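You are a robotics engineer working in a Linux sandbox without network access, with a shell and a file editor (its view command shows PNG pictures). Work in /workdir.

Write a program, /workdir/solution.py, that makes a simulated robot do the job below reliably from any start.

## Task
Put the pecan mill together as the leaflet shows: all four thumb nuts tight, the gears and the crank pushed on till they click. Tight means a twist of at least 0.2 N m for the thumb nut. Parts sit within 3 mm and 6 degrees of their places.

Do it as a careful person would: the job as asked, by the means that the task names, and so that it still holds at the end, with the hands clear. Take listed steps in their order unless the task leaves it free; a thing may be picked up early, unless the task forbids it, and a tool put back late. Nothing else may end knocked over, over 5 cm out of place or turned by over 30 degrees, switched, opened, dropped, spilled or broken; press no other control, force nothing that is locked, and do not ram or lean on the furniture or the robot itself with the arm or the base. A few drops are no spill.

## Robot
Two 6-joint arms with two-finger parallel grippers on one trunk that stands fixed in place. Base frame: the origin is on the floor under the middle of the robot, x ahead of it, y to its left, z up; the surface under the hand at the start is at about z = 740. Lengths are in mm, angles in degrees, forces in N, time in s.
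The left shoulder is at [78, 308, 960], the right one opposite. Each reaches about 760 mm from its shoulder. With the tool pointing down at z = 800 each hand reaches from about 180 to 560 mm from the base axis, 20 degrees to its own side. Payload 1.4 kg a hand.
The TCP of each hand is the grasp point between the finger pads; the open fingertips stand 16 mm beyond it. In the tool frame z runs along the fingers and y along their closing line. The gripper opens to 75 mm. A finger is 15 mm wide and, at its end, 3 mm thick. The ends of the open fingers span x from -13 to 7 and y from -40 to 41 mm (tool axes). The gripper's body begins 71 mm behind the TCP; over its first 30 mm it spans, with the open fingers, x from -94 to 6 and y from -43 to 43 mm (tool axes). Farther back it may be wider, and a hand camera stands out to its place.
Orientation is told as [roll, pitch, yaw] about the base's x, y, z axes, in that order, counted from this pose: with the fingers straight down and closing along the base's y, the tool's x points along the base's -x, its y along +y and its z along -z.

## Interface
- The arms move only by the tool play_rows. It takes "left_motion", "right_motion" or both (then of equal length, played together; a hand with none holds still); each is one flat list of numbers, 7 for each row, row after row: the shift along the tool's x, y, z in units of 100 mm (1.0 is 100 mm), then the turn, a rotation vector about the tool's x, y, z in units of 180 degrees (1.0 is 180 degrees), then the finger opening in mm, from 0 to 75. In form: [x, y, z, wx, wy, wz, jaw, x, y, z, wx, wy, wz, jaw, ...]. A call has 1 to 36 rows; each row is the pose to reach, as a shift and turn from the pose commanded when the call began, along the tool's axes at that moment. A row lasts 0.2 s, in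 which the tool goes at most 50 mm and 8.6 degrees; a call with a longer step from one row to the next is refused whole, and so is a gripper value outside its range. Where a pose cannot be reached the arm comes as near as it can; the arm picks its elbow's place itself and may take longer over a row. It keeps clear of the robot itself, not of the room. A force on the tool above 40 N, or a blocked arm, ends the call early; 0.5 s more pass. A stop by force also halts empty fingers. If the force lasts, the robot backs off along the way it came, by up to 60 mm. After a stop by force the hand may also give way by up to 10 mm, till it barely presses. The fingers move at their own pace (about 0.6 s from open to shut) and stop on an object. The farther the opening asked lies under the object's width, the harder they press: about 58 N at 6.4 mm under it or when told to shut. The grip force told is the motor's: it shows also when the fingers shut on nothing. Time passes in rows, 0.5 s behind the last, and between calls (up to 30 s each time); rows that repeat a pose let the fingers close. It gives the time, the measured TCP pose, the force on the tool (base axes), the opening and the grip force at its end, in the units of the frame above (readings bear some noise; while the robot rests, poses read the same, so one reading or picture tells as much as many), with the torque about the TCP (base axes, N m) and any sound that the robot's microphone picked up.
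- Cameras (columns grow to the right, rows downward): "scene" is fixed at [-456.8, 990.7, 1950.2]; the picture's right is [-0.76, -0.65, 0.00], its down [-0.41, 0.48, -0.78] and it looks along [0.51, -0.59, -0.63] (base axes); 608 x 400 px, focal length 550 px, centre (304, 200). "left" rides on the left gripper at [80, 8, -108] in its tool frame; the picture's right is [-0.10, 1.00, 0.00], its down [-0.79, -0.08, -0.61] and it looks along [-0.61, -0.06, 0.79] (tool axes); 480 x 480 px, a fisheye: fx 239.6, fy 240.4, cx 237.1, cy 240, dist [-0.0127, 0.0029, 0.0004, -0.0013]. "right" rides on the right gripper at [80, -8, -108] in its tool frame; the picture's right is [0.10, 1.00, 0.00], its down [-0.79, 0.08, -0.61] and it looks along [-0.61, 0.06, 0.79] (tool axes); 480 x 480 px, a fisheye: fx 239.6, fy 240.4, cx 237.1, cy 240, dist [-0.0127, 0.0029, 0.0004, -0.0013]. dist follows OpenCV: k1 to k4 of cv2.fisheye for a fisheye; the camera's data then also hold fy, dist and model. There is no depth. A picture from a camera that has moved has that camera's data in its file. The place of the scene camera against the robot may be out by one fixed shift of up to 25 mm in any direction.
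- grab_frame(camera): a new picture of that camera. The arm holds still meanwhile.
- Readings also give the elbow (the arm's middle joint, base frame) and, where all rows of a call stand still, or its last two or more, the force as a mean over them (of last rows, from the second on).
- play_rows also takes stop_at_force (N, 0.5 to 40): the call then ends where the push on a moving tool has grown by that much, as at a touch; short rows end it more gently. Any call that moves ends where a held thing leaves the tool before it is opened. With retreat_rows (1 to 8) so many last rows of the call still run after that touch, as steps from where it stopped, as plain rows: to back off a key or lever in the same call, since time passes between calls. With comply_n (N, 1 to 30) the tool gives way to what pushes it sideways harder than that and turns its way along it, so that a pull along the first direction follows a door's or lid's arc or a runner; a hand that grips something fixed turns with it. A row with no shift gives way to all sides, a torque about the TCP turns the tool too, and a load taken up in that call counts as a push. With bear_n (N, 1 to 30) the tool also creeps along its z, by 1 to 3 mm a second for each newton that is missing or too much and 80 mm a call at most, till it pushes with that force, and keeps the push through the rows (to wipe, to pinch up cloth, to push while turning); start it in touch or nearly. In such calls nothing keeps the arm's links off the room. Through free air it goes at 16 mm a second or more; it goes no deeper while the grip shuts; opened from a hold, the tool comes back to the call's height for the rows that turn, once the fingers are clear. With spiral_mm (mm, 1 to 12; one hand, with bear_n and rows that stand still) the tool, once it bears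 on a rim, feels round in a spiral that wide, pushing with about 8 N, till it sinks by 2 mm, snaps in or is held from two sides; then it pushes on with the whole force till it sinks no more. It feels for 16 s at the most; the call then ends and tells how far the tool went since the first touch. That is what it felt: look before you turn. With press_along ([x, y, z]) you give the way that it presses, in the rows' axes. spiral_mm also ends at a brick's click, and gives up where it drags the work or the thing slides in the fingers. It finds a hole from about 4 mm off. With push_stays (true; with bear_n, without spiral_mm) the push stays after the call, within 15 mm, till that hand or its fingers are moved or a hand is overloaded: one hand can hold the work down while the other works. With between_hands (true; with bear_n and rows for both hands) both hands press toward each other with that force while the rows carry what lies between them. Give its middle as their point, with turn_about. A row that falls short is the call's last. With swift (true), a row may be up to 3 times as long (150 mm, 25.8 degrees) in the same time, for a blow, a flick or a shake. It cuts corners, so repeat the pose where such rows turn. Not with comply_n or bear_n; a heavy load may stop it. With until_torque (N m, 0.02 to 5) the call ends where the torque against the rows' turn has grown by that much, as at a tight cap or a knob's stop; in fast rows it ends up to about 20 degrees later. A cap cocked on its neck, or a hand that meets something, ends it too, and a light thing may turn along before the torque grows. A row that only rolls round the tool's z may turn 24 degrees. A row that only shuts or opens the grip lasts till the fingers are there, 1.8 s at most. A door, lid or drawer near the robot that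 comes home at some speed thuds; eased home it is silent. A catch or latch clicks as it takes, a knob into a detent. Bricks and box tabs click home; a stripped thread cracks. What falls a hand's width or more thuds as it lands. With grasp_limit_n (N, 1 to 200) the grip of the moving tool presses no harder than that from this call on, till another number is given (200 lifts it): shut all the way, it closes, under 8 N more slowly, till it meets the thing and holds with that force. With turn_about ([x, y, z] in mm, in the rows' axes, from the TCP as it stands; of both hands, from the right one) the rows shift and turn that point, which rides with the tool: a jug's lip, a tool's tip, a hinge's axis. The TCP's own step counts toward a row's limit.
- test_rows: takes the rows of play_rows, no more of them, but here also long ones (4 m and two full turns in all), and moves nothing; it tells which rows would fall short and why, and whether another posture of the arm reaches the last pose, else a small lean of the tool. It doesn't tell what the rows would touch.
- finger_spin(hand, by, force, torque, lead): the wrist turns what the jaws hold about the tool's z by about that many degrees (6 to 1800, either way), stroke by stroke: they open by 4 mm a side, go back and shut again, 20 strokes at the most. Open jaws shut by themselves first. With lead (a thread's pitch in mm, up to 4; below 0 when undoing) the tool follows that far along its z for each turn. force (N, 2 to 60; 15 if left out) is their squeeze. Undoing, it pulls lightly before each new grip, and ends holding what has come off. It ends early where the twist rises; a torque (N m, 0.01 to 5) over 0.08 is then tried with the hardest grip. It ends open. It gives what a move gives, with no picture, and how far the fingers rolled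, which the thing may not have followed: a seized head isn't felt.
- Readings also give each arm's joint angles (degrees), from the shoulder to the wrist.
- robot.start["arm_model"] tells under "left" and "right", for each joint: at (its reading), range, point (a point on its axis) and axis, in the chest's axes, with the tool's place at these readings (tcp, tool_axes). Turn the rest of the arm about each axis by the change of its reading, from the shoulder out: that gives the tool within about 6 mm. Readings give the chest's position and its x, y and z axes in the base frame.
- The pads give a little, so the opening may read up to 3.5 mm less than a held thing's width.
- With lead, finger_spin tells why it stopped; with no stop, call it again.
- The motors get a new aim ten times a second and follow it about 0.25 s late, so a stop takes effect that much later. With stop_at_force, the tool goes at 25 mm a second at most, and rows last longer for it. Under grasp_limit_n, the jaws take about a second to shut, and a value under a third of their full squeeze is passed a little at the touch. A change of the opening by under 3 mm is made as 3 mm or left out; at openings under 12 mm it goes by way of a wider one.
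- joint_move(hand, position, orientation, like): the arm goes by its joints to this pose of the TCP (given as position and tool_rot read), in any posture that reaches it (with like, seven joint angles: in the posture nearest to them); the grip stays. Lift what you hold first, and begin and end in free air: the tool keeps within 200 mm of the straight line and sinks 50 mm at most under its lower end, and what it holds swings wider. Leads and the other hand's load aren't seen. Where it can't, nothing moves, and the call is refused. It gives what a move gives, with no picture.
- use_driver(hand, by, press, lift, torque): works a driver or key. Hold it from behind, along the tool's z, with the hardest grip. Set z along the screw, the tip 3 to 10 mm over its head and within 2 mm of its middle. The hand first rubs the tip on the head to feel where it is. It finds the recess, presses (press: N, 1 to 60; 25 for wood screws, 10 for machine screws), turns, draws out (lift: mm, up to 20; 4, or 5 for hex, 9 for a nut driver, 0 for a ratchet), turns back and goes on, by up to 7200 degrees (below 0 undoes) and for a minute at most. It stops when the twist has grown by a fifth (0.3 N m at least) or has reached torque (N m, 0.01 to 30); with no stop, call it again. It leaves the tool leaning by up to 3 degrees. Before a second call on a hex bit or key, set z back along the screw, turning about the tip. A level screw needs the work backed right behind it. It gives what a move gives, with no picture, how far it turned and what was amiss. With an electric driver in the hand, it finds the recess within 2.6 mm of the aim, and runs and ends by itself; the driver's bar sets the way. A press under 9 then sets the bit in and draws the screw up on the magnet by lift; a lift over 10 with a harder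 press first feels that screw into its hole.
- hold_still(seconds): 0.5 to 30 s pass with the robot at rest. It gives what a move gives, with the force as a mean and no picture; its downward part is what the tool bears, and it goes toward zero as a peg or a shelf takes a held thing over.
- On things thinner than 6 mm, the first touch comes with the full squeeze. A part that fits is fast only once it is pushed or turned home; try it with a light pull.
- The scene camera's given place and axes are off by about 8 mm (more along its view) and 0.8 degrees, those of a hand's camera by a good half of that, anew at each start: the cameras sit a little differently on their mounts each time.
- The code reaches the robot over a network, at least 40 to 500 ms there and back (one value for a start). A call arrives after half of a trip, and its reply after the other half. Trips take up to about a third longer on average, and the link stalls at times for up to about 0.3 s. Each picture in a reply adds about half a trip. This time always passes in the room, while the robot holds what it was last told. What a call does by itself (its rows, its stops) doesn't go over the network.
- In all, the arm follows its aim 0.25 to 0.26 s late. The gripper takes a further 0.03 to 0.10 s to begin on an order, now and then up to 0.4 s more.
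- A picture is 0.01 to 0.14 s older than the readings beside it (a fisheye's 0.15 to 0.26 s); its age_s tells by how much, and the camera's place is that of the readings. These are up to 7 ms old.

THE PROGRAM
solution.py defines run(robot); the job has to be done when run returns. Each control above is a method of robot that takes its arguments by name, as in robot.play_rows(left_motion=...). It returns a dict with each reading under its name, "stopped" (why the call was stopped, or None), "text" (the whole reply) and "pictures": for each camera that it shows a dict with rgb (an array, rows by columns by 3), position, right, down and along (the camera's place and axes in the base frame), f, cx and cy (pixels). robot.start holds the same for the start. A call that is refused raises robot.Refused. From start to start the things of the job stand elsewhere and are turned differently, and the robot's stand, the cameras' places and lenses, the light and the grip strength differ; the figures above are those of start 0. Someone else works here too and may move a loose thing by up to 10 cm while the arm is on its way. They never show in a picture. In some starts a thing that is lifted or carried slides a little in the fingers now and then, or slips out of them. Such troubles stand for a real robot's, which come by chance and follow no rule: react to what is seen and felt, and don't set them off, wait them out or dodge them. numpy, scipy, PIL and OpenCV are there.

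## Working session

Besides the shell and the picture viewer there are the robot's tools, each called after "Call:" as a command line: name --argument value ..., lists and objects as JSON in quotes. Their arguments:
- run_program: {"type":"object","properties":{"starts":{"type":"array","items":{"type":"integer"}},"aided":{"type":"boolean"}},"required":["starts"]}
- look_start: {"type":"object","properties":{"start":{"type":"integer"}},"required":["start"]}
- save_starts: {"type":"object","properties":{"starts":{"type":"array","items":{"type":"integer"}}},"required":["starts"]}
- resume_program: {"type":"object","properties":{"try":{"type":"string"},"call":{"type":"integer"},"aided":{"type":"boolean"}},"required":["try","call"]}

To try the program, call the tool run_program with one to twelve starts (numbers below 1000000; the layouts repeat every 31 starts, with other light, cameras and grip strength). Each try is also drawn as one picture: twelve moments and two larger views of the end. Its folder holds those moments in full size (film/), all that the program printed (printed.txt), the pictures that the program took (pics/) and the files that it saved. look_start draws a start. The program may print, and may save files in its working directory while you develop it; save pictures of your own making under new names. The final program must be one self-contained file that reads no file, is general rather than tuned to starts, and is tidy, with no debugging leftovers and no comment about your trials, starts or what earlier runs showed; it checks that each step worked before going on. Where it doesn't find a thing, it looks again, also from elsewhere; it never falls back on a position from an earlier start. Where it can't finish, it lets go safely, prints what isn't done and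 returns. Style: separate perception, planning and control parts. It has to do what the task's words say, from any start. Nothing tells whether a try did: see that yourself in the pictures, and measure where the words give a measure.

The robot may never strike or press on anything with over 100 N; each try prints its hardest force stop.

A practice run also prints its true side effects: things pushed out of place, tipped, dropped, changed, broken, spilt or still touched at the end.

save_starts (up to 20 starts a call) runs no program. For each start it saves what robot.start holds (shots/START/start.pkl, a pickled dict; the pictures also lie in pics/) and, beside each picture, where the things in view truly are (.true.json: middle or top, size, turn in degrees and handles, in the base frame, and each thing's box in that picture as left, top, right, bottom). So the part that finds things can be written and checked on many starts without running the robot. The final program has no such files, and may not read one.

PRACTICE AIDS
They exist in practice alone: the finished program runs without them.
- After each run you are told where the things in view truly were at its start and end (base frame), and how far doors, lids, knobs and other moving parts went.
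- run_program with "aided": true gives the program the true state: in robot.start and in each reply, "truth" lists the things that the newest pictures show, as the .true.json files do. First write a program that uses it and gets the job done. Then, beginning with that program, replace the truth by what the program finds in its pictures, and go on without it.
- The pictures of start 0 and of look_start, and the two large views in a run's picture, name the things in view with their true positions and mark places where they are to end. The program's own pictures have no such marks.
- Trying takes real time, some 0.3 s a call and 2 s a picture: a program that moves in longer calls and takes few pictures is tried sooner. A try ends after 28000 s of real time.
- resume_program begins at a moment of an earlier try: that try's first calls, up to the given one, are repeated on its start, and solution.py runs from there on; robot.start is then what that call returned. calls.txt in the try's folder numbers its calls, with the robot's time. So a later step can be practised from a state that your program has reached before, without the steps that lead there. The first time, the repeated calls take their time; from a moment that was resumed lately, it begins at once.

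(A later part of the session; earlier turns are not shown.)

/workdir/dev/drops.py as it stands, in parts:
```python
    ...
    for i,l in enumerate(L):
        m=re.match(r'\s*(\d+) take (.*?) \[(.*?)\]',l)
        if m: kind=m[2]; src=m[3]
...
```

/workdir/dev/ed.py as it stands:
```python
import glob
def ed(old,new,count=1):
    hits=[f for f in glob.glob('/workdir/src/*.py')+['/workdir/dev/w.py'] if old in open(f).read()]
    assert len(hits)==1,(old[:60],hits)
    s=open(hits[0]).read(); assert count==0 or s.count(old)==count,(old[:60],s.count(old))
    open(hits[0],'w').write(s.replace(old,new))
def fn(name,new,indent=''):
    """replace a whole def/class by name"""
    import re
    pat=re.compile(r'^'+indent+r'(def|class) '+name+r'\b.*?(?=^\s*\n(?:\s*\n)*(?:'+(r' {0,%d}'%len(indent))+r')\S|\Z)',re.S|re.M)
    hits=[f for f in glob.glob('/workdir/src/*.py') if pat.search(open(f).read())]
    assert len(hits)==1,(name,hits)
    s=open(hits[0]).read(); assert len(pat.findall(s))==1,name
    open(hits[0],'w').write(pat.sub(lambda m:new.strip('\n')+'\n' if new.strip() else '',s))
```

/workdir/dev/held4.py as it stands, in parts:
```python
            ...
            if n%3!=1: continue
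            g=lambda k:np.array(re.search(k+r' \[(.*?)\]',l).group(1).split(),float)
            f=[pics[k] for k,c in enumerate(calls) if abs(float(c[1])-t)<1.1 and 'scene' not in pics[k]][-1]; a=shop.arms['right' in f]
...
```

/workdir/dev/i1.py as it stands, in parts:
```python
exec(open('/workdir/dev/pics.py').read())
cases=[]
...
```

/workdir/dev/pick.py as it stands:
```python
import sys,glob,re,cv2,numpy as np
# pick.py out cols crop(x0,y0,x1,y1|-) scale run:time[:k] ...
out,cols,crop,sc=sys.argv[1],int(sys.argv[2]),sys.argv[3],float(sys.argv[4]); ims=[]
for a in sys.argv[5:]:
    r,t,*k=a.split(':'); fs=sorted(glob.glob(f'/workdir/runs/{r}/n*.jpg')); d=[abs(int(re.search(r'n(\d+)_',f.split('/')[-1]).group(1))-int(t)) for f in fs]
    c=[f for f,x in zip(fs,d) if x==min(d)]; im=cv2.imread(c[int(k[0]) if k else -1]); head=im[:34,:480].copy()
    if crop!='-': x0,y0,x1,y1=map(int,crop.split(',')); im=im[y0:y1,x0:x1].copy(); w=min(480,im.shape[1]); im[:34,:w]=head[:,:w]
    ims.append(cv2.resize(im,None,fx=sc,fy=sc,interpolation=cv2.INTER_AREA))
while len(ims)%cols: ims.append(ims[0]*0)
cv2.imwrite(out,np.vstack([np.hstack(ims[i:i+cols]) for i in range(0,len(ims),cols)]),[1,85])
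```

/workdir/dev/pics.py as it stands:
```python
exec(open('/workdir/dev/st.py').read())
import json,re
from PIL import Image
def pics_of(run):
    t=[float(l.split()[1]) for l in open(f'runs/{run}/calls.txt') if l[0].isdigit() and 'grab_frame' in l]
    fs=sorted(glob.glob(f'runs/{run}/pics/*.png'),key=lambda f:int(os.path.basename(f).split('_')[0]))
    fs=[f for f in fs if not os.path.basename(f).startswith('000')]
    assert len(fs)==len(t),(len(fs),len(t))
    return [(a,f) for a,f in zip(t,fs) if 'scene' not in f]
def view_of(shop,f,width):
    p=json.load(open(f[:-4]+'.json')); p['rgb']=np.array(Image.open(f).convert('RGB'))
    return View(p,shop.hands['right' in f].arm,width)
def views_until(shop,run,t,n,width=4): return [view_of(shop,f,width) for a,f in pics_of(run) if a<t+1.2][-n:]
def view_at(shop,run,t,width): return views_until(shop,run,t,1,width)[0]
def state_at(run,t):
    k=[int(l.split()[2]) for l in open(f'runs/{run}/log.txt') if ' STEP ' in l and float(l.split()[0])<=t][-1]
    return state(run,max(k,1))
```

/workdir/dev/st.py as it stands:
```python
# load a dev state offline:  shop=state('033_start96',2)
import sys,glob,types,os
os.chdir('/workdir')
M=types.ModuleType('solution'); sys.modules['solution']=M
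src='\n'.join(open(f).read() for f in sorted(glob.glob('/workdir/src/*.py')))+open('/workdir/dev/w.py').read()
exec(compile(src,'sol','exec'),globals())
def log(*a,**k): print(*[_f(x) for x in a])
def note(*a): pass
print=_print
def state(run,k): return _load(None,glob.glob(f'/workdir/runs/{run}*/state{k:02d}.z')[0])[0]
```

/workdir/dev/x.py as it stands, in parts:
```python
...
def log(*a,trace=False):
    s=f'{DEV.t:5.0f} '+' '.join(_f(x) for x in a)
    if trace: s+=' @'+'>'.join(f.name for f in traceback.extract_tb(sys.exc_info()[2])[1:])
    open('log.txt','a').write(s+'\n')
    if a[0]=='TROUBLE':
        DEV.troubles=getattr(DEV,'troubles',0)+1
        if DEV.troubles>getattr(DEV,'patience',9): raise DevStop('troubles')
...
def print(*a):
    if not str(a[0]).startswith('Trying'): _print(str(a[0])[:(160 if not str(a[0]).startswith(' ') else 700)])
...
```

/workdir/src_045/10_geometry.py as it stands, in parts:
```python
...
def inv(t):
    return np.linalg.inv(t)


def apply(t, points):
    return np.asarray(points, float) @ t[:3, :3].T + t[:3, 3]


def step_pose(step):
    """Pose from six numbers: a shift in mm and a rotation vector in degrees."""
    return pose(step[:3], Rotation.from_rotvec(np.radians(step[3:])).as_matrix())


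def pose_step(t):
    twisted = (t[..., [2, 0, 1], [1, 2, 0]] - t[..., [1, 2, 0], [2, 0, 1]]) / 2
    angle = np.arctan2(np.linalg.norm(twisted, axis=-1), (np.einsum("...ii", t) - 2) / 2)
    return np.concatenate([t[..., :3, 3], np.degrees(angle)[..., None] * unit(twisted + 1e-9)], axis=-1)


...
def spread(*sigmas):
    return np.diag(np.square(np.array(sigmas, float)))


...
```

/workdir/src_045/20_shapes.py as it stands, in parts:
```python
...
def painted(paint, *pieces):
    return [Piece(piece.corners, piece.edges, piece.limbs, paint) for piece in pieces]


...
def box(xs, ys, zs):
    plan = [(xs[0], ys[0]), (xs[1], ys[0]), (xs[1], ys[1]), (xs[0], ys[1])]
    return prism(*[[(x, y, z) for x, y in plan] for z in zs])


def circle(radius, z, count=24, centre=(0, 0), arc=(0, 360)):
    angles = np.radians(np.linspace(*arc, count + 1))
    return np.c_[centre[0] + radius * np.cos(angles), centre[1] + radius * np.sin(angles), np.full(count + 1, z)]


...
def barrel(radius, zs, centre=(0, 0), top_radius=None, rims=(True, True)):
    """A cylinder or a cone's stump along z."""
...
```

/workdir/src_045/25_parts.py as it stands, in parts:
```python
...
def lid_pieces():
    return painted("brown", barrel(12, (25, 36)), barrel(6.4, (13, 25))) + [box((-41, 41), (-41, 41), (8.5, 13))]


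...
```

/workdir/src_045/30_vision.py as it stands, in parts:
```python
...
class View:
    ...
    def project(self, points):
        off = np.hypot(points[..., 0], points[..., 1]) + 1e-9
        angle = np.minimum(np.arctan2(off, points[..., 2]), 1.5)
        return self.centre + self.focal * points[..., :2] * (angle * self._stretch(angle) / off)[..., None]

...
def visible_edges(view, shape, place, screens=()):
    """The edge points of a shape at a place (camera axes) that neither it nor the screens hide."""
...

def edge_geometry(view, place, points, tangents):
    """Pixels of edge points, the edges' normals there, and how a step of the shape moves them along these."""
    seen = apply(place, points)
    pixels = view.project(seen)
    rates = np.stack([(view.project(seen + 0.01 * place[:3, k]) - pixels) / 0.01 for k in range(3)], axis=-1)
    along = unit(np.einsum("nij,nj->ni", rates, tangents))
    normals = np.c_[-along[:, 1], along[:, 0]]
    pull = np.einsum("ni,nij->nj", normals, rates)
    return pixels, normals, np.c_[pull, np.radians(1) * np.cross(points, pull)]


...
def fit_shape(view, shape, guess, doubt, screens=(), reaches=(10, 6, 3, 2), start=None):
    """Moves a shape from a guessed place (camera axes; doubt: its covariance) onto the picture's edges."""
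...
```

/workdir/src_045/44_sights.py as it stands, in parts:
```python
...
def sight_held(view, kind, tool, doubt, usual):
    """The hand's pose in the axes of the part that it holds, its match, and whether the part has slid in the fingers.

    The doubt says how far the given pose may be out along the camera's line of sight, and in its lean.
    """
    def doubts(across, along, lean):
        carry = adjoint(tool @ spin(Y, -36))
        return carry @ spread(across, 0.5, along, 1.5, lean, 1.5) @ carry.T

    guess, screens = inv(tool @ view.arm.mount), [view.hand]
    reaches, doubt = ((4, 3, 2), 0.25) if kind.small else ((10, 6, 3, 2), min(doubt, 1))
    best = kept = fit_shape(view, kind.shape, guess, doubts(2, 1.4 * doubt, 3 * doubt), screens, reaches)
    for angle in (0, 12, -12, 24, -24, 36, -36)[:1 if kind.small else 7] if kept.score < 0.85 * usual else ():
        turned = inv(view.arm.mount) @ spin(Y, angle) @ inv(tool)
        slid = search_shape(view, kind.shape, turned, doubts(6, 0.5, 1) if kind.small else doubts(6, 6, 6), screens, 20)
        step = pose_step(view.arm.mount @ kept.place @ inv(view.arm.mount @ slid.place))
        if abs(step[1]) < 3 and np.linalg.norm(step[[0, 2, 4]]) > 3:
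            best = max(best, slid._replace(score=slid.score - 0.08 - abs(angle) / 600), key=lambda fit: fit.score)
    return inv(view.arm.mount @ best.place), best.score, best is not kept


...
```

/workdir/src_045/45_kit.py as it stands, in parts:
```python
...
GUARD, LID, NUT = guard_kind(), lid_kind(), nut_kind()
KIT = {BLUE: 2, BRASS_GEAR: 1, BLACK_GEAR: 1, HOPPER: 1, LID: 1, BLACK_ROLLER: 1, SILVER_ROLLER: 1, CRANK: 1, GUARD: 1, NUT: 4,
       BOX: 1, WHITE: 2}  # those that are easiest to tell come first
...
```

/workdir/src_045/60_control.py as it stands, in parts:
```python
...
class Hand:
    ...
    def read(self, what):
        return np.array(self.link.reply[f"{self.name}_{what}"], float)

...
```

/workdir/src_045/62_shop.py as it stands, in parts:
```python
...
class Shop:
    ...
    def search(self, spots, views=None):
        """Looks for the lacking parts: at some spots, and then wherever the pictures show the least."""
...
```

```bash
cd /workdir; cat src/45_kit*; grep -n "SLID" runs/045*/log.txt | cut -c1-150
```

```text
# ---------------------------------------------------------------- planning: how parts are held and where they go

Grip = namedtuple("Grip", "tool width cost")
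Rest = namedtuple("Rest", "place period")  # a part's place over a spot of the bench, and the turn that leaves it alike
SPINS = np.array([spin(Z, a) for a in range(0, 360, 15)])
FINGER_PADS = ((-3, 0, 0), (-1, 0, 8))


def carried(poses, balls):
    """The balls at each of the poses."""
    centres = balls[:, :3] @ poses[..., :3, :3].swapaxes(-1, -2) + poses[..., None, :3, 3]
    return np.concatenate([centres, np.broadcast_to(balls[:, 3:], centres.shape[:-1] + (1,))], axis=-1)


def pinches(spot, closing, width, pads=FINGER_PADS, cost=0.0, either_way=False):
    """Grips with the pads on a spot of a part, closing along an axis, the fingers coming from all round it."""
    y = unit(closing)
    x = unit(np.cross(y, Z if abs(y[2]) < 0.9 else X))
    base = pose(spot, np.c_[x, y, np.cross(x, y)])
    return [Grip(base @ spin(Z, flip) @ spin(Y, angle) @ shift(*np.negative(pad)), width, cost + pad[2] / 16)
            for flip in ((0, 180) if either_way else (0,)) for angle in range(0, 360, 10) for pad in pads]


class Kind:
    """A kind of part: its shape, the turns that leave it alike, the ways that it can lie, and the grips that it allows."""

    def __init__(self, name, pieces, turns, rests, grips, pass_mark, weight, pitch=2.0, lift=0.3, skew_limit=12, margin=0.3, tips=()):
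        self.name, self.shape, self.turns, self.rests = name, Shape(pieces, pitch), np.array(turns), rests
        self.tumbles = [self._tipped(unit(down)) for down in tips]  # the ways that it may lie after a fall
        self.pass_mark, self.weight, self.lift, self.skew_limit = pass_mark, weight, lift, skew_limit
        self.small = self.shape.radius < 30  # too small for a picture to tell its distance and its lean
        skin = Shape(pieces, 7.0).outline(1e4 * unit((1, 2, 3)))[0]
        self.balls = np.c_[skin, np.full(len(skin), 1.5)]
        self.grips = [grip for grip in grips if self._clears(grip, margin)]
        lying = carried(rests[0].place @ np.array([g.tool for g in self.grips]), hand_balls(40))
        self.handy = (lying[..., 2] - lying[..., 3]).min(axis=1) > 1.5  # the grips that the bench top leaves room for

    def _tipped(self, down):
        place = pose(rotation=Rotation.align_vectors([-Z, X], [down, np.cross(down, (1, 2, 3))], (1e6, 1))[0].as_matrix())
        place = place @ shift(*-self.shape.centre)
        return Rest(shift(z=-apply(place, self.shape.corners)[:, 2].min()) @ place, 360 if any(down[:2]) else self.rests[0].period)

    def _clears(self, grip, margin):
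        """True if the open fingers come to a grip without touching the part."""
        ways = (carried(grip.tool @ shift(z=-back), hand_balls(grip.width + 6)) for back in (0, 7, 14, 21, 28, 36))
        return all(np.min(self.shape.depth(balls[:, :3]) - balls[:, 3]) > margin for balls in ways)


@lru_cache(maxsize=None)
def hand_balls(jaw):
    """Balls (x, y, z, radius; tool axes) that fill the fingers, the gripper's body and its camera."""
    balls = []
    sections = np.array(FINGER[::-1])
    for z in (14, 11, 7, 3, -1, -5, -10, -15, -21, -28, -36, -46, -58):
        back, front, thick = [np.interp(z, sections[:, 0], sections[:, k]) for k in (1, 2, 3)]
        for x in np.linspace(back + thick / 2, front - thick / 2, 5):
            balls += [(x, side * (jaw + thick) / 2, z, thick / 2) for side in SIGNS]
    balls += [(x, y, -82, 17) for x in (-82, -56, -30, -5) for y in (-32, -11, 11, 32)]
    balls += [(-44, 0, z, 38) for z in (-110, -135, -166)] + [(x, 0, -110, 13) for x in (5, 20, 35, 50, 65)]
    return np.array(balls + [(80, y, -108, 22) for y in (-8, 8)])


def bearing_kind(paint, height, notched_on_top):
    grips = [g for x, cost in ((0, 0), (-8, 0.3), (8, 0.3), (-32, 2), (32, 2))
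             for g in pinches((x, 0, height - 7), Y, 10, ((-3, 0, 8),), cost)]
    grips += [g for x in (-32, 32) for g in pinches((x, 0, height / 2), Z, height, ((0, 0, 12),), 2, True)]
    grips += [g for x in (-32, 0, 32) for g in pinches((x, 0, 7), Y, 10, ((-3, 0, 8),), 2.5) if g.tool[2, 2] > 0.6]
    rests = [Rest(shift(), 180), Rest(shift(y=height / 2, z=5) @ LEVEL, 360)]
    return Kind(f"{paint} bearing", bearing_pieces(paint, height, notched_on_top), SPINS[::12], rests, grips, 0.76, 0.2,
                lift=3, skew_limit=48, tips=(X, Z))


def roller_kind(name, paint, crank_end):
    ends = [Grip(pose((dx, 0, 23.5), np.diag([-1, 1, -1])) @ spin(Z, flip), 65, 0) for flip in (0, 180) for dx in (-3, 0, 3)]
    return Kind(name, roller_pieces(paint, crank_end), [spin(Y, a) for a in range(0, 360, 6)],
                [Rest(shift(z=z), 360) for z in (29, 18)], ends + pinches((0, 0, 0), X, 36, ((-3, 0, 2),), 1), 0.63, 3.0, lift=4)


def hopper_kind():
    wall = pinches((0, -35.5, 48), (0, 0.984, 0.179), 3.2, ((-3, 0, 2),), either_way=True)
    grips = wall + [g._replace(tool=spin(Z, 90) @ g.tool) for g in wall]
    grips += [g for x, y in ((0, -44), (-79, 0)) for g in pinches((x, y, PLATE / 2), Z, PLATE, ((0, 0, 6),), 6, True)
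              if g.tool[:2, 2] @ unit((x, y)) < -0.9]
    return Kind("hopper", hopper_pieces(), SPINS[::12], [Rest(shift(), 180)], grips, 0.7, 3.4, pitch=3,
                tips=(Z, (0, -4, 1), (-17, 0, 15)))


def box_kind():
    spots = [((i * 33.9, y, 34), X, cost) for i in SIGNS for y, cost in ((-22, 0), (38, 0.5))]
    spots += [((i * 17, y, 35), Y, cost) for i in SIGNS for y, cost in ((-39.4, 0.5), (56.4, 1))]
    grips = [g for spot, closing, cost in spots for g in pinches(spot, closing, 3.2, ((-3, 0, 3),), cost, True)]
    grips += [g for g in pinches((0, -54, 22), X, 16, ((0, 0, 7),), 4, True) if g.tool[2, 2] > 0.4]
    return Kind("catch box", box_pieces(), SPINS[:1], [Rest(shift(), 360)], grips, 0.64, 0.8, pitch=3, margin=2.5, tips=(X, -X, Y, Z))


def pushed_box_kind():
    """The catch box with, for grips, the poses in which open fingers touch its front on both sides of the knob, or shut ones the knob."""
    both = [(g, -41, 47) for a in (-25, 0, 25) for g in pinches((0, 0, 18), turn(Y, a) @ X, 36, ((0, 0, 15),), abs(a) / 80, True)]
    shut = [(g, -41 - KNOB_OUT, 31) for a in range(0, 180, 30) for g in pinches((0, 0, 19), turn(Y, a) @ X, -4, ((0, 0, 15),), 1.2, True)]
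    shut += [(g._replace(tool=spin(X, a) @ g.tool), -41 - KNOB_OUT, 31) for a in (20, 30)
             for g in pinches((0, 0, 19), Y, -4, ((0, 0, 15),), 1.2, True) if g.tool[2, 2] < -0.7]
    pushes = []
    for grip, front, height in both + shut:
        if grip.tool[1, 2] > 0.3 and grip.tool[2, 2] < 0:
            balls = carried(grip.tool, hand_balls(grip.width + 6))
            reach = (balls[:, 1] + balls[:, 3])[balls[:, 2] < height].max()
            pushes.append(Grip(shift(y=front - 0.5 - reach) @ grip.tool, grip.width, grip.cost - 15 / 16))
    return Kind("catch box", box_pieces(), SPINS[:1], [Rest(shift(), 360)], pushes, 0.64, 0.0, pitch=3)


def head_on(grip, degrees=31):
    """True for a grip on a hub that can push hard along the hub's axis."""
    return grip.tool[2, 2] < -np.cos(np.radians(degrees)) and np.hypot(*grip.tool[:2, 3]) < 12


def gear_kind(paint, weight):
    grips = [g for g in pinches((0, 0, 16), Y, 20, ((-1, 0, 9), (0, 0, 11), (0, 0, 13))) if head_on(g)]
    grips += [g for g in pinches((0, 0, 4.5), Y, 42, ((0, 0, 10),), 2) if g.tool[2, 2] > 0.1]
    return Kind(f"{paint} gear", gear_pieces(paint), SPINS, [Rest(shift(), 0)], grips, 0.72, weight, tips=(Y, (0, 18, 17), Z))


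def crank_kind():
    rests = [Rest(shift(y=30, z=12.3) @ spin(X, 2.8) @ spin(Y, 85 * i) @ shift(z=-20), 360) for i in SIGNS] + [Rest(shift(y=30), 360)]
    grips = [g._replace(cost=g.cost + 2 + 2 * g.tool[2, 2]) for a in range(0, 180, 45) for z in (13, 15)
             for g in pinches((0, 0, z), turn(Z, a) @ Y, 21, ((0, 0, 10),), (z - 13) / 4, True) if head_on(g, 95)]
    grips += pinches((0, -31, 2.5), Z, 4, ((0, 0, 10),), 1, True)
    return Kind("crank", crank_pieces(), SPINS[:1], rests, grips, 0.76, 0.8, margin=1.5)


def frame_kind():
    webs = [g for i in SIGNS for y in (-20, -10, 0, 10, 20) for z in (112, 124, 137)
            for g in pinches((47 * i, y, z), X, 6, ((-3, 0, 0),), (abs(y) + z - 112) / 40, True)]
    walls = [g for x, y in STUDS for z in (115, 135) for g in pinches((x, y, z), Y, 18, ((-3, 0, 0),), 1.5, True)]
    return Kind("mill frame", frame_pieces(), SPINS[:1], [Rest(shift(), 360)], webs + walls, 0.5, 25.0, pitch=4)


def knob_grips(height, width):
    return [g for a in (0, 30, 60) for g in pinches((0, 0, height), turn(Z, a) @ Y, width)]


def guard_kind():
    grips = knob_grips(37, 13.6) + [g for g in pinches((0, 21, 2), Z, 4, ((0, 0, 9),), 2, True) if g.tool[1, 2] < -0.6]
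    return Kind("finger guard", guard_pieces(), SPINS[::6], [Rest(shift(), 90)], grips, 0.76, 0.3, tips=((0, 9, 4),))


def lid_kind():
    grips = knob_grips(31, 24) + [g for g in pinches((0, 34, 10.7), Z, 4.5, ((0, 0, 9),), 2, True) if g.tool[1, 2] < -0.6]
    return Kind("hopper lid", lid_pieces(), SPINS[::6], [Rest(shift(), 90)], grips, 0.76, 0.3, tips=((0, 31, 39), Z))


def nut_kind():
    grips = pinches((0, 0, 11), Y, 26, ((0, 0, 7), (0, 0, 10)))
    grips += [g for g in pinches((0, 0, 11), Y, 26, ((0, 0, 12),), 1) if g.tool[2, 2] > 0.5]
    return Kind("thumb nut", nut_pieces(), SPINS, [Rest(shift(), 0)], grips, 0.97, 0.1, tips=((0, 7, -10), Y, Z))


MILL, BOX, HOPPER, CRANK = frame_kind(), box_kind(), hopper_kind(), crank_kind()
WHITE, BLUE = bearing_kind("white", 25, True), bearing_kind("blue", 34.5, False)
BLACK_ROLLER, SILVER_ROLLER = roller_kind("black roller", "black", False), roller_kind("silver roller", "silver", True)
ROLLERS = BLACK_ROLLER, SILVER_ROLLER
BLACK_GEAR, BRASS_GEAR = gear_kind("black", 0.3), gear_kind("brass", 1.0)
GUARD, LID, NUT = guard_kind(), lid_kind(), nut_kind()
KIT = {BLUE: 2, BRASS_GEAR: 1, BLACK_GEAR: 1, HOPPER: 1, LID: 1, BLACK_ROLLER: 1, SILVER_ROLLER: 1, CRANK: 1, GUARD: 1, NUT: 4,
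       BOX: 1, WHITE: 2}  # those that are easiest to tell come first
PLAY = {BOX: 8.0, WHITE: 7.0, BLUE: 7.0, HOPPER: 6.0, NUT: 4.5, BLACK_GEAR: 9.0, BRASS_GEAR: 9.0, CRANK: 9.0}  # mm short, yet in


class Seat:
    """A part's place in the mill's axes, the way that it comes from (up to where it is free), how far short of its
    place it stops before it is screwed or pressed home, the grips that serve, and by how much it must come from above."""

    def __init__(self, kind, place, lead, short=0.0, serves=lambda grip: True, rise=0.0):
        self.kind, self.place, self.out, self.lead = kind, place, unit(lead), np.linalg.norm(lead) - short
        self.hover = (self.lead + 12) * self.out + rise * Z  # where the hand takes aim
        self.serves, self.serving = serves, np.array([serves(grip) for grip in kind.grips])
        self.play = PLAY.get(kind, 3.5)
        self.twist = 9.0 if kind in (BLACK_GEAR, BRASS_GEAR) else 1.5  # degrees, to and fro, where it catches
        self.stops = shift(*short * self.out) @ place @ (SPINS if kind is CRANK else kind.turns)


BOX_START = Seat(BOX, shift(0, -66, 7.5), -52 * Y, rise=16)
BOX_SEAT = Seat(BOX, shift(0, -22.3, 8), -47 * Y)
BOX_PUSH = Seat(pushed_box_kind(), BOX_SEAT.place, -52 * Y)
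WHITE_SEATS = [Seat(WHITE, shift(0, y, SILL), 68 * Z) for y in (SLOT_Y, -SLOT_Y)]
ROLLER_SEATS = [Seat(kind, shift(x, 0, AXLE_Z), 45 * Z) for kind, x in zip(ROLLERS, (-AXLE_X, AXLE_X))]
BLUE_SEATS = [Seat(BLUE, shift(0, y, AXLE_Z), 43 * Z) for y in (SLOT_Y, -SLOT_Y)]
HOPPER_SEAT = Seat(HOPPER, shift(z=TOP), 28 * Z)
NUT_SEATS = [Seat(NUT, shift(x, y, TOP + PLATE + 1), 24 * Z, 7) for x, y in STUDS]
PRESS_SEATS = [Seat(BLACK_GEAR, shift(-AXLE_X, -55, AXLE_Z) @ LEVEL, -26 * Y, 3, head_on),
               Seat(BRASS_GEAR, shift(AXLE_X, -55, AXLE_Z) @ LEVEL, -43 * Y, 3, head_on),
               Seat(CRANK, shift(AXLE_X, -75, AXLE_Z) @ LEVEL, -24 * Y, 3, lambda grip: head_on(grip, 75))]
GUARD_SEAT = Seat(GUARD, shift(z=157), 61 * Z)
LID_SEAT = Seat(LID, shift(z=202), 20 * Z)
LEAFLET = [BOX_SEAT, *WHITE_SEATS, *ROLLER_SEATS, *BLUE_SEATS, HOPPER_SEAT, *NUT_SEATS, *PRESS_SEATS, GUARD_SEAT, LID_SEAT]
runs/045_start167/log.txt:678: 2885   held 0.64 SLID [5.2 -0.3 -22.8 -0.3 -16.8 -0.2] w 22.9
runs/045_start168/log.txt:150:  852   held 0.6 SLID [-1.5 0.3 -6.2 1.1 -0.4 0.1] w 65.2
runs/045_start170/log.txt:465: 2177   held 0.67 SLID [9.8 1.8 6.0 -3.2 1.4 0.3] w 23.6
runs/045_start171/log.txt:135:  647   held 0.66 SLID [-3.3 -0.0 2.0 -0.5 9.9 -0.1] w 9.3
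runs/045_start173/log.txt:145:  573   held 0.53 SLID [1.0 -0.8 -9.2 1.8 11.6 1.2] w 65.6
runs/045_start174/log.txt:661: 2706   held 0.51 SLID [6.8 -0.1 -26.3 -0.7 -15.9 -0.2] w 22.4
runs/045_start175/log.txt:77:  490   held 0.44 SLID [1.4 0.9 -2.8 -4.0 -25.8 0.5] w 16.0
runs/045_start175/log.txt:92:  601   held 0.44 SLID [-1.1 2.2 -4.1 4.2 5.9 3.8] w 16.4
runs/045_start175/log.txt:106:  660   held 0.54 SLID [5.2 -1.4 -1.8 0.4 -24.6 -2.8] w 16.4
runs/045_start177/log.txt:11:  183   held 0.67 SLID [2.7 -0.3 2.4 0.2 2.5 0.3] w 3.2
runs/045_start177/log.txt:336: 1395   held 0.62 SLID [3.4 -0.1 2.7 1.0 -2.6 -1.2] w 25.9
runs/045_start177/log.txt:338: 1406   held 0.68 SLID [-5.5 -0.8 -4.5 -0.3 -3.2 1.9] w 25.6
runs/045_start177/log.txt:650: 2964   held 0.67 SLID [1.4 -0.3 -13.9 0.2 -32.8 -0.1] w 13.1
runs/045_start177/log.txt:683: 3144   held 0.67 SLID [0.3 -0.1 2.9 -1.0 -0.5 -1.8] w 12.5
runs/045_start177/log.txt:707: 3199   held 0.53 SLID [2.0 0.7 -18.6 0.3 -16.9 0.1] w 22.4
runs/045_start178/log.txt:33:  243   held 0.5 SLID [2.0 0.3 -8.3 -0.2 -14.8 -0.7] w 3.1
```

```bash
cd /workdir; sed -n '668,700p' runs/045_start167/log.txt | cut -c1-170; echo; sed -n '652,680p' runs/045_start174/log.txt | cut -c1-170; echo; sed -n '640,725p' runs/045_start177/log.txt | cut -c1-170; python3 dev/pick.py v/a.jpg 4 - 1 045_start167:2885 045_start174:2706 045_start177:3199 045_start177:2964
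```

```text
 2861   in 10.7 9.2 [-0.7 -0.2 0.0]
 2862   in 1.2 1.2 [-0.6 0.3 -0.0]
 2864   in -3 -0.6 [0.4 0.5 -0.0]
 2870   mill right 0.76 [3.9 -2.3 0.5 -0.2 -0.1 -0.1]
 2870   confirm finger guard 1.25 [-0.2 0.4 -1.6 -0.1 0.6 -0.0] [TRUE [[0.2 0.1 177.0] -89 0 [895.0 940.0]]]
 2870 STEP 23 putting the hopper lid in calls 1093 cpu 85
 2870 take hopper lid [391.0 -310.0 740.0] -1 cost 1.2 jaw 38 z [0.5 -0.6 -0.6]
 2877   see hopper lid 1.15 [5.9 -3.0 0.6 -0.1 -0.0 -0.7]
 2879   see hopper lid 0.87 [0.2 1.0 0.3 -0.5 0.1 0.5]
 2883   shut [0.1 -0.8 -0.4 0.1 0.1 -0.2] w 22.9
 2885   held 0.64 SLID [5.2 -0.3 -22.8 -0.3 -16.8 -0.2] w 22.9
 2885 insert hopper lid right z [0.9 0.3 -0.4]
 2892   held 0.65  [1.1 -0.1 2.9 -0.1 1.2 -0.1] w 22.9
 2892   mill right 0.83 [4.2 -2.1 1.3 -0.2 -0.3 -0.6]
 2899   aside 0.55 0.77 0.7 [-2.1 0.6 19.4 -3.1 14.9 2.2]
 2913   held 0.66  [1.6 -0.1 2.1 -0.2 1.3 -0.2] w 22.9
 2913   mill right 0.85 [4.0 -1.8 1.3 -0.2 -0.3 -0.7]
 2916   mouth [0.3 0.8 244.7] [TRUE [[19.2 0.6 252.0] 91 15 [964.0 1021.0]]]
 2918   in 12.4 13.2 [-1.5 -0.8 0.0]
 2920   in 5.2 5.8 [-0.3 -0.8 0.0]
 2921   in -2.2 3.3 [0.3 1.6 0.0]
 2927   probe 0 1.2 [-3.0 -1.9 -2.0]
 2933   mill right 0.86 [3.1 -1.7 2.8 -0.3 0.0 -0.5]
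 2933   confirm hopper lid 0.91 [-0.1 1.4 -0.8 -0.2 -1.1 -1.5] [TRUE [[15.7 -0.4 226.0] 90 7 [943.0 988.0]]]
 2940 END cpu 87 MB 539

 2667   shut [0.3 1.1 -0.8 -0.3 0.3 0.0] w 22.6
 2670   held 0.64  [-0.8 0.7 2.1 0.7 0.4 0.7] w 22.6
 2670 lay hopper lid [496.0 -156.0 740.0]
 2673   held 0.63  [-1.2 0.5 2.5 0.2 0.6 0.6] w 22.6
 2677   down [-0.5 0.4 1.2 0.1 -0.1 0.0]
 2683 take hopper lid [496.0 -156.0 740.0] 1 cost 1.1 jaw 38 z [0.5 -0.6 -0.6]
 2698   see hopper lid 1.05 [1.1 4.5 -0.1 -0.1 -0.0 -0.4]
 2701   see hopper lid 0.76 [0.1 0.3 -0.4 -0.0 0.0 0.1]
 2704   shut [-2.1 -0.5 1.2 -0.1 0.1 0.0] w 22.4
 2706   held 0.51 SLID [6.8 -0.1 -26.3 -0.7 -15.9 -0.2] w 22.4
 2706 insert hopper lid left z [0.9 -0.2 -0.4]
 2713   held 0.47  [1.5 0.2 -1.7 2.4 0.3 -1.0] w 22.4
 2713   mill left 0.74 [-3.1 3.8 -1.0 0.2 -0.0 0.8]
 2720   aside 0.48 0.69 0.85 [-1.1 -1.6 20.0 4.0 13.8 0.8]
 2737   held 0.54  [1.5 1.1 1.2 -7.1 2.5 -2.2] w 22.4
 2737   mill left 0.68 [-2.9 1.7 -0.7 0.2 -0.0 0.5]
 2740   mouth [-0.5 0.7 242.3] [TRUE [[-8.9 0.5 242.0] -88 1 [963.0 1001.0]]]
 2742   in 10.1 9.8 [-0.1 -0.2 0.0]
 2743   in 1.8 3.7 [2.0 0.8 0.0]
 2744   in -3 1.9 [5.9 1.1 0.0]
 2750   mill left 0.81 [-0.8 1.9 0.1 0.2 -0.7 0.3]
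 2750   confirm hopper lid 1.12 [0.3 -0.4 2.1 -0.7 5.6 -0.7] [TRUE [[-2.8 0.6 225.0] -89 5 [943.0 987.0]]]
 2754 END cpu 87 MB 267

 2919   press 8 True [-3.2 0.8 1.5] [-0.8 -8.0 -0.4] [-0.2 1.1 -1.6] 
 2921   press 12 True [-3.9 2.3 2.0] [-1.5 -11.9 -0.5] [-0.2 1.1 -1.7] 
 2924   press 16 True [-5.4 4.0 2.4] [-1.4 -16.3 -0.2] [-0.2 -0.5 -1.7] heard: snap
 2938   mill right 0.63 [3.8 6.0 5.4 0.9 -1.3 0.7]
 2938   confirm crank 1.08 [0.1 0.1 1.6 0.5 -0.9 0.5] [TRUE [[20.6 -97.7 86.0] -1 90 [786.0 866.0]]]
 2938 STEP 22 putting the finger guard in calls 1178 cpu 180
 2938 take finger guard [458.0 -109.0 740.0] 1 cost 1.4 jaw 27.6 z [0.2 -0.6 -0.8]
 2956   see finger guard 1.53 [-2.3 -2.9 1.5 -0.5 0.2 -0.4]
 2958   see finger guard 1.47 [-0.6 0.4 1.0 -0.2 -0.1 0.0]
 2962   shut [-0.5 0.2 0.5 0.1 0.0 -0.4] w 13.1
 2964   held 0.67 SLID [1.4 -0.3 -13.9 0.2 -32.8 -0.1] w 13.1
 2964 hand over finger guard to grip 4
 2971   held 0.74  [2.8 -0.1 1.1 0.0 1.5 0.4] w 13.1
 2975   see finger guard 0.69 [6.5 -6.2 -5.5 0.7 1.2 -0.3]
 2978   see finger guard 0.64 [1.8 -1.6 0.1 -1.0 -2.0 0.7]
 2989   shut [-0.7 -2.1 2.0 0.4 0.1 -0.2] w 0.0
 2989   missed [-0.9 -3.0 3.0 0.5 0.3 -0.1]
 2994 TROUBLE the fingers have missed the finger guard @put_in>fetch>regrasp>hand_over>seize
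 2995 hand over finger guard to grip 4
 3000   held 0.76  [3.4 -0.1 -0.8 0.0 1.5 0.4] w 13.1
 3002   see finger guard 0.68 [5.2 -4.0 -2.1 0.3 1.7 -0.2]
 3004   see finger guard 0.6 [0.9 0.8 0.9 -0.1 -1.9 -0.0]
 3010   shut [0.0 0.0 -3.4 0.1 -0.3 0.3] w 0.0
 3010   missed [0.3 0.5 -1.7 -0.2 -0.4 0.1]
 3014 TROUBLE the fingers have missed the finger guard @put_in>fetch>regrasp>hand_over>seize
 3016 hand over finger guard to grip 4
 3020   held 0.75  [3.2 -0.0 -0.5 0.0 1.4 0.3] w 13.1
 3022   see finger guard 0.7 [4.8 -4.5 -5.9 0.7 1.2 -0.2]
 3024   see finger guard 0.63 [1.3 0.0 0.1 -0.3 -0.7 0.6]
 3034   shut [0.5 -0.7 0.8 0.2 0.1 0.3] w 0.0
 3034   missed [0.0 -0.3 0.9 0.1 0.0 0.2]
 3038 TROUBLE the fingers have missed the finger guard @put_in>fetch>regrasp>hand_over>seize
 3040 put back finger guard
 3110   inspect 5 [[[460.6 -112.5 740.0] [-0.0 0.0 10.0] 1.38] [[467.7 -106.3 739.9] [-0.0 -0.0 10.0] 1.35]] [[[463.0 -112.0 762.0] -167.0 0]]
 3110 search 0 3 [[finger guard [461.0 -113.0 740.0] 1.38]] doubtful []
 3110 take finger guard [468.0 -106.0 740.0] 1 cost 1.5 jaw 27.6 z [0.3 -0.4 -0.9]
 3125   see finger guard 1.55 [-5.2 2.0 -1.1 0.1 0.5 -0.1]
 3128   see finger guard 1.53 [-0.4 -6.5 1.6 -0.5 -0.2 -0.3]
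 3131   shut [1.5 0.3 -0.5 -0.1 0.5 0.2] w 12.8
 3133   held 0.76  [0.6 0.0 0.8 -0.4 0.3 -0.7] w 12.8
 3133 insert finger guard left z [0.4 0.2 -0.9]
 3140   held 0.81  [0.7 -0.1 2.1 -0.9 -0.6 -1.9] w 12.5
 3140   mill left 0.75 [-2.7 -1.5 1.8 0.2 0.3 -0.1]
 3144   held 0.67 SLID [0.3 -0.1 2.9 -1.0 -0.5 -1.8] w 12.5
 3144 TROUBLE the finger guard has slid in the fingers @put_in>insert>take_aim
 3144 insert finger guard left z [0.4 0.3 -0.9]
 3146   held 0.73  [-0.0 0.0 0.0 0.3 -0.2 0.0] w 12.5
 3146   mill left 0.71 [-2.0 -1.5 1.4 0.3 0.2 0.1]
 3153   aside 0.35 0.71 1.23 [1.0 0.1 -2.9 -0.5 0.1 0.5]
 3164   held 0.82  [-0.2 -0.0 1.4 0.4 0.4 -0.7] w 12.5
 3164   mill left 0.66 [-3.4 -3.1 1.9 0.1 0.5 -0.3]
 3166   mouth [0.3 -1.0 238.8] [TRUE [[1.9 1.0 240.0] -91 1 [957.0 1003.0]]]
 3168   in 51.6 52.5 [-0.5 -1.1 0.0]
 3170   in 44.5 43.1 [-0.7 -0.3 0.0]
 3171   in 35.1 34.3 [0.4 0.1 0.0]
 3173   in 26.3 24.6 [-1.0 -0.9 0.0]
 3174   in 16.6 14.6 [-0.6 0.3 0.0]
 3176   in 6.6 6.7 [-0.8 0.3 0.0]
 3178   in -1.3 -1.8 [-0.9 -0.9 -0.0]
 3179   in -3 -2.5 [-0.1 0.8 -0.0]
 3184   mill left 0.7 [-2.5 -4.4 2.1 0.1 0.4 -0.2]
 3184   confirm finger guard 1.18 [-0.5 0.2 -2.0 -0.2 0.4 -0.0] [TRUE [[0.9 3.0 177.0] -91 0 [895.0 940.0]]]
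 3184 STEP 23 putting the hopper lid in calls 1296 cpu 195
 3184 take hopper lid [556.0 -60.0 740.0] 1 cost 1.0 jaw 38 z [0.7 -0.4 -0.6]
 3191   see hopper lid 1.18 [0.3 -6.0 -0.1 -0.1 0.2 0.9]
 3193   see hopper lid 0.88 [-0.2 -0.3 0.6 0.0 -0.2 -0.1]
 3196   shut [-2.2 0.8 -0.0 -0.1 -0.1 -0.3] w 22.4
 3199   held 0.53 SLID [2.0 0.7 -18.6 0.3 -16.9 0.1] w 22.4
 3199 insert hopper lid left z [0.9 -0.0 -0.4]
 3205   held 0.49  [-2.6 -0.0 4.8 0.3 -2.9 1.5] w 22.4
 3205   mill left 0.71 [-0.3 -2.3 1.4 0.1 0.0 0.6]
 3212   aside 0.49 0.65 0.85 [7.1 -0.8 12.1 1.2 15.8 -4.1]
 3229   held 0.65  [1.3 -0.2 1.1 -2.9 3.8 2.6] w 22.4
 3229   mill left 0.64 [-0.7 -3.1 1.1 0.3 0.0 0.2]
 3231   mouth [-0.8 -0.9 243.9] [TRUE [[-2.1 2.0 241.0] -90 0 [963.0 1000.0]]]
 3233   in 11.7 11.8 [-0.7 -0.0 0.0]
 3235   in 3.8 4.4 [0.4 -0.0 0.0]
 3236   in -3 -0.4 [2.1 -1.0 -0.0]
 3242   mill left 0.79 [-0.9 -4.4 1.2 0.2 0.0 -0.2]
 3242   confirm hopper lid 1.26 [0.0 -0.4 -0.5 0.0 0.3 0.8] [TRUE [[0.9 2.0 221.0] -90 0 [943.0 979.0]]]
 3247 END cpu 197 MB 390
```

View /workdir/v/a.jpg

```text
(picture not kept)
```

```bash
cd /workdir; cat > /tmp/e1.py <<'EOF'
exec(open('/workdir/dev/ed.py').read())
ed('''    return painted("brown", barrel(12, (25, 36)), barrel(6.4, (13, 25))) + [box((-41, 41), (-41, 41), (8.5, 13))]''',
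'''    knob = painted("brown", barrel(12, (25, 36)), barrel(6.4, (13, 25)))
    return knob + [box((-41, 41), (-41, 41), (8.5, 13)), box((-35, 35), (-35, 35), (1.5, 8.5))]''')
ed('''def edge_geometry(view, place''','''def edge_extent(view, shape, place, screens):
    """How much of the picture a shape's visible edges run through. Edges that fall on each other count once."""
    pixels = view.project(apply(place, visible_edges(view, shape, place, screens)[0]))
    return max(1, len(np.unique(pixels // 6, axis=0)))


def edge_geometry(view, place''')
ed('''            best = max(best, slid._replace(score=slid.score - 0.08 - abs(angle) / 600), key=lambda fit: fit.score)''',
'''            shown = edge_extent(view, kind.shape, slid.place, screens) / edge_extent(view, kind.shape, kept.place, screens)
            handicap = 0.08 + abs(angle) / 600 + max(0, np.hypot(step[0], step[2]) - 10) / 50
            best = max(best, slid._replace(score=slid.score * min(1, shown / 0.85) - handicap), key=lambda fit: fit.score)''')
EOF
python3 /tmp/e1.py
cat > dev/slidtest.py <<'EOF'
exec(open('/workdir/dev/pics.py').read())
import re
kinds={k.name:k for k in KIT}
for f in sorted(glob.glob('runs/045*/log.txt')):
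    run=f.split('/')[1]; kind=None
    for l in open(f):
        m=re.match(r'\s*(\d+) take (.*?) \[',l)
        if m: kind=kinds[m.group(2)]
        if 'SLID' in l:
            t=float(l.split()[0]); off=np.array(re.search(r'\[(.*?)\]',l).group(1).split(),float); w=float(l.split()[-1])
            shop=state_at(run,t); view=view_at(shop,run,t,w)
            cands=[g for g in kind.grips if abs(g.width-w)<4]
            sc=[fit_shape(view,kind.shape,inv(g.tool@step_pose(off)@view.arm.mount),spread(.5,.5,.5,.3,.3,.3),[view.hand],(3,)).score for g in cands]
            g=cands[int(np.argmax(sc))]
            tool,match,slid=sight_held(view,kind,g.tool,1.0,0.99)
            e=[edge_extent(view,kind.shape,inv(x@view.arm.mount),[view.hand]) for x in (g.tool,g.tool@step_pose(off))]
            print(run,t,kind.name,'was',off,round(max(sc),2),'| now',pose_step(inv(g.tool)@tool).round(1),round(match,2),slid,e)
EOF
OMP_NUM_THREADS=1 python3 dev/slidtest.py
```

```text
045_start167 2885.0 hopper lid was [  5.2  -0.3 -22.8  -0.3 -16.8  -0.2] 0.54 | now [-0.2  0.2  1.3 -1.   0.5  0.8] 0.28 False [153, 111]
045_start168 852.0 black roller was [-1.5  0.3 -6.2  1.1 -0.4  0.1] 0.68 | now [-1.8  0.3 -5.5  1.2  1.4  0.1] 0.68 False [75, 75]
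045_start170 2177.0 thumb nut was [ 9.8  1.8  6.  -3.2  1.4  0.3] 0.76 | now [ 0.6  0.3  1.1 -1.5 -1.7  1.2] 0.65 False [17, 13]
045_start171 647.0 white bearing was [-3.3 -0.   2.  -0.5  9.9 -0.1] 0.75 | now [-2.7  0.1 -2.2 -0.3  7.2 -0.2] 0.71 True [43, 47]
045_start173 573.0 silver roller was [ 1.  -0.8 -9.2  1.8 11.6  1.2] 0.5 | now [ 2.5  0.4 -1.6  0.6  3.6  0.9] 0.53 False [71, 66]
045_start174 2706.0 hopper lid was [  6.8  -0.1 -26.3  -0.7 -15.9  -0.2] 0.51 | now [ -0.5   0.1 -19.6  -0.2 -18.4  -0.3] 0.36 True [144, 108]
045_start175 490.0 catch box was [  1.4   0.9  -2.8  -4.  -25.8   0.5] 0.52 | now [  2.7  -0.6  -5.4  -2.8 -26.5   1.3] 0.49 True [103, 82]
045_start175 601.0 catch box was [-1.1  2.2 -4.1  4.2  5.9  3.8] 0.55 | now [-4.2  1.5 -3.1  2.7 -3.4 -1.1] 0.42 True [103, 111]
045_start175 660.0 catch box was [  5.2  -1.4  -1.8   0.4 -24.6  -2.8] 0.23 | now [ -5.4   2.4  -8.7   1.6 -18.   -0.1] 0.41 True [103, 129]
045_start177 183.0 catch box was [ 2.7 -0.3  2.4  0.2  2.5  0.3] 0.74 | now [ 0.9  0.2 -1.   0.   0.1  0.1] 0.82 False [88, 92]
045_start177 1395.0 thumb nut was [ 3.4 -0.1  2.7  1.  -2.6 -1.2] 0.64 | now [-1.8  0.1 -2.3  0.  -4.5 -0.3] 0.64 True [19, 15]
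045_start177 1406.0 thumb nut was [-5.5 -0.8 -4.5 -0.3 -3.2  1.9] 0.58 | now [-5.7  0.4 -4.9  0.6 -0.2 -1.5] 0.56 True [18, 21]
045_start177 2964.0 finger guard was [  1.4  -0.3 -13.9   0.2 -32.8  -0.1] 0.81 | now [ -1.3  -0.2 -11.5   0.2 -32.7  -0.1] 0.28 True [116, 49]
045_start177 3144.0 finger guard was [ 0.3 -0.1  2.9 -1.  -0.5 -1.8] 0.73 | now [ 1.8 -0.1  2.3 -1.  -0.1 -1.8] 0.67 True [117, 119]
045_start177 3199.0 hopper lid was [  2.    0.7 -18.6   0.3 -16.9   0.1] 0.41 | now [ 1.3 -0.5  7.2  0.4  0.9  0.5] 0.42 True [156, 131]
045_start178 243.0 catch box was [  2.    0.3  -8.3  -0.2 -14.8  -0.7] 0.63 | now [  2.7   0.   -7.   -1.4 -14.7  -0.8] 0.4 True [165, 155]
```

```bash
cd /workdir; cat > /tmp/t1.py <<'EOF'
exec(open('/workdir/dev/pics.py').read())
out=[]
def draw(view,shape,place):
    im=cv2.resize(view.rgb,None,fx=2,fy=2)
    pts,_=visible_edges(view,shape,place,[view.hand])
    for p in view.project(apply(place,pts)): cv2.circle(im,tuple(np.round(2*p+.5).astype(int)),1,(0,255,0),-1)
    return im[200:560,220:760]
for run,t,w,kind in (('045_start167',2885,22.9,LID),('045_start174',2706,22.4,LID),('045_start177',3199,22.4,LID),('045_start177',2964,13.1,GUARD)):
    shop=state_at(run,t); view=view_at(shop,run,t,w)
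    cands=[g for g in kind.grips if abs(g.width-w)<4 and g.tool[2,2]<-0.3]
    res=[(sight_held(view,kind,g.tool,1.0,0.0),g) for g in cands]
    res.sort(key=lambda r:-r[0][1])
    for (tool,m,_),g in res[:3]:
        r=sight_held(view,kind,g.tool,1.0,0.99)
        print(run,t,g.tool[:3,2].round(2),g.tool[:3,3].round(1),round(m,2),pose_step(inv(g.tool)@tool).round(1),'->',round(r[1],2),r[2])
    out.append(draw(view,kind.shape,inv(res[0][0][0]@view.arm.mount)))
cv2.imwrite('v/a.jpg',np.vstack([np.hstack(out[:2]),np.hstack(out[2:])])[...,::-1])
EOF
OMP_NUM_THREADS=1 python3 /tmp/t1.py
```

```text
045_start167 2885 [ 0.8  0.  -0.6] [-1.9  0.  28.7] 0.58 [ 1.2 -0.3 -1.6 -0.1  1.1  0.1] -> 0.58 False
045_start167 2885 [-0.3  0.  -0.9] [-2.8  0.  32. ] 0.55 [ 0.5  1.4  2.9 -2.1 -1.9 -0.9] -> 0.55 False
045_start167 2885 [-0.2  0.  -1. ] [-3.   0.  31.5] 0.52 [ 2.4  1.2 -0.5 -3.   5.5 -1. ] -> 0.52 False
045_start174 2706 [-0.2  0.  -1. ] [-3.   0.  31.5] 0.5 [ 0.1 -1.1 -0.3  0.1  6.6 -0. ] -> 0.5 False
045_start174 2706 [ 0.8  0.  -0.6] [-1.9  0.  28.7] 0.49 [-1.1 -0.1 -1.1 -0.6  0.8 -0.2] -> 0.49 False
045_start174 2706 [ 0.6  0.  -0.8] [-2.3  0.  29.1] 0.49 [-0.2  0.2 -1.5 -0.7 -8.1 -0.2] -> 0.51 True
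045_start177 3199 [ 0.8  0.  -0.6] [-1.9  0.  28.7] 0.55 [-1.7 -0.1  1.6 -0.2  0.5  0.2] -> 0.55 False
045_start177 3199 [-0.2  0.  -1. ] [-3.   0.  31.5] 0.55 [ 0.1  0.2 -0.1 -2.8  5.5 -0.2] -> 0.55 False
045_start177 3199 [-0.3  0.  -0.9] [-2.8  0.  32. ] 0.53 [-0.9  0.7 -1.5 -3.1 -0.3 -0.4] -> 0.53 False
045_start177 2964 [ 0.9  0.  -0.3] [-7.9  0.  38.8] 0.63 [-0.7 -0.4 -0.   0.4 -0.3  0.2] -> 0.71 True
045_start177 2964 [ 0.8  0.5 -0.3] [-6.8 -3.9 38.8] 0.63 [-0.7 -0.4  0.   0.4 -0.2  0.2] -> 0.75 True
045_start177 2964 [ 0.5  0.8 -0.3] [-3.9 -6.8 38.8] 0.62 [-0.8 -0.4  0.1  0.4 -0.3  0.2] -> 0.73 True
```

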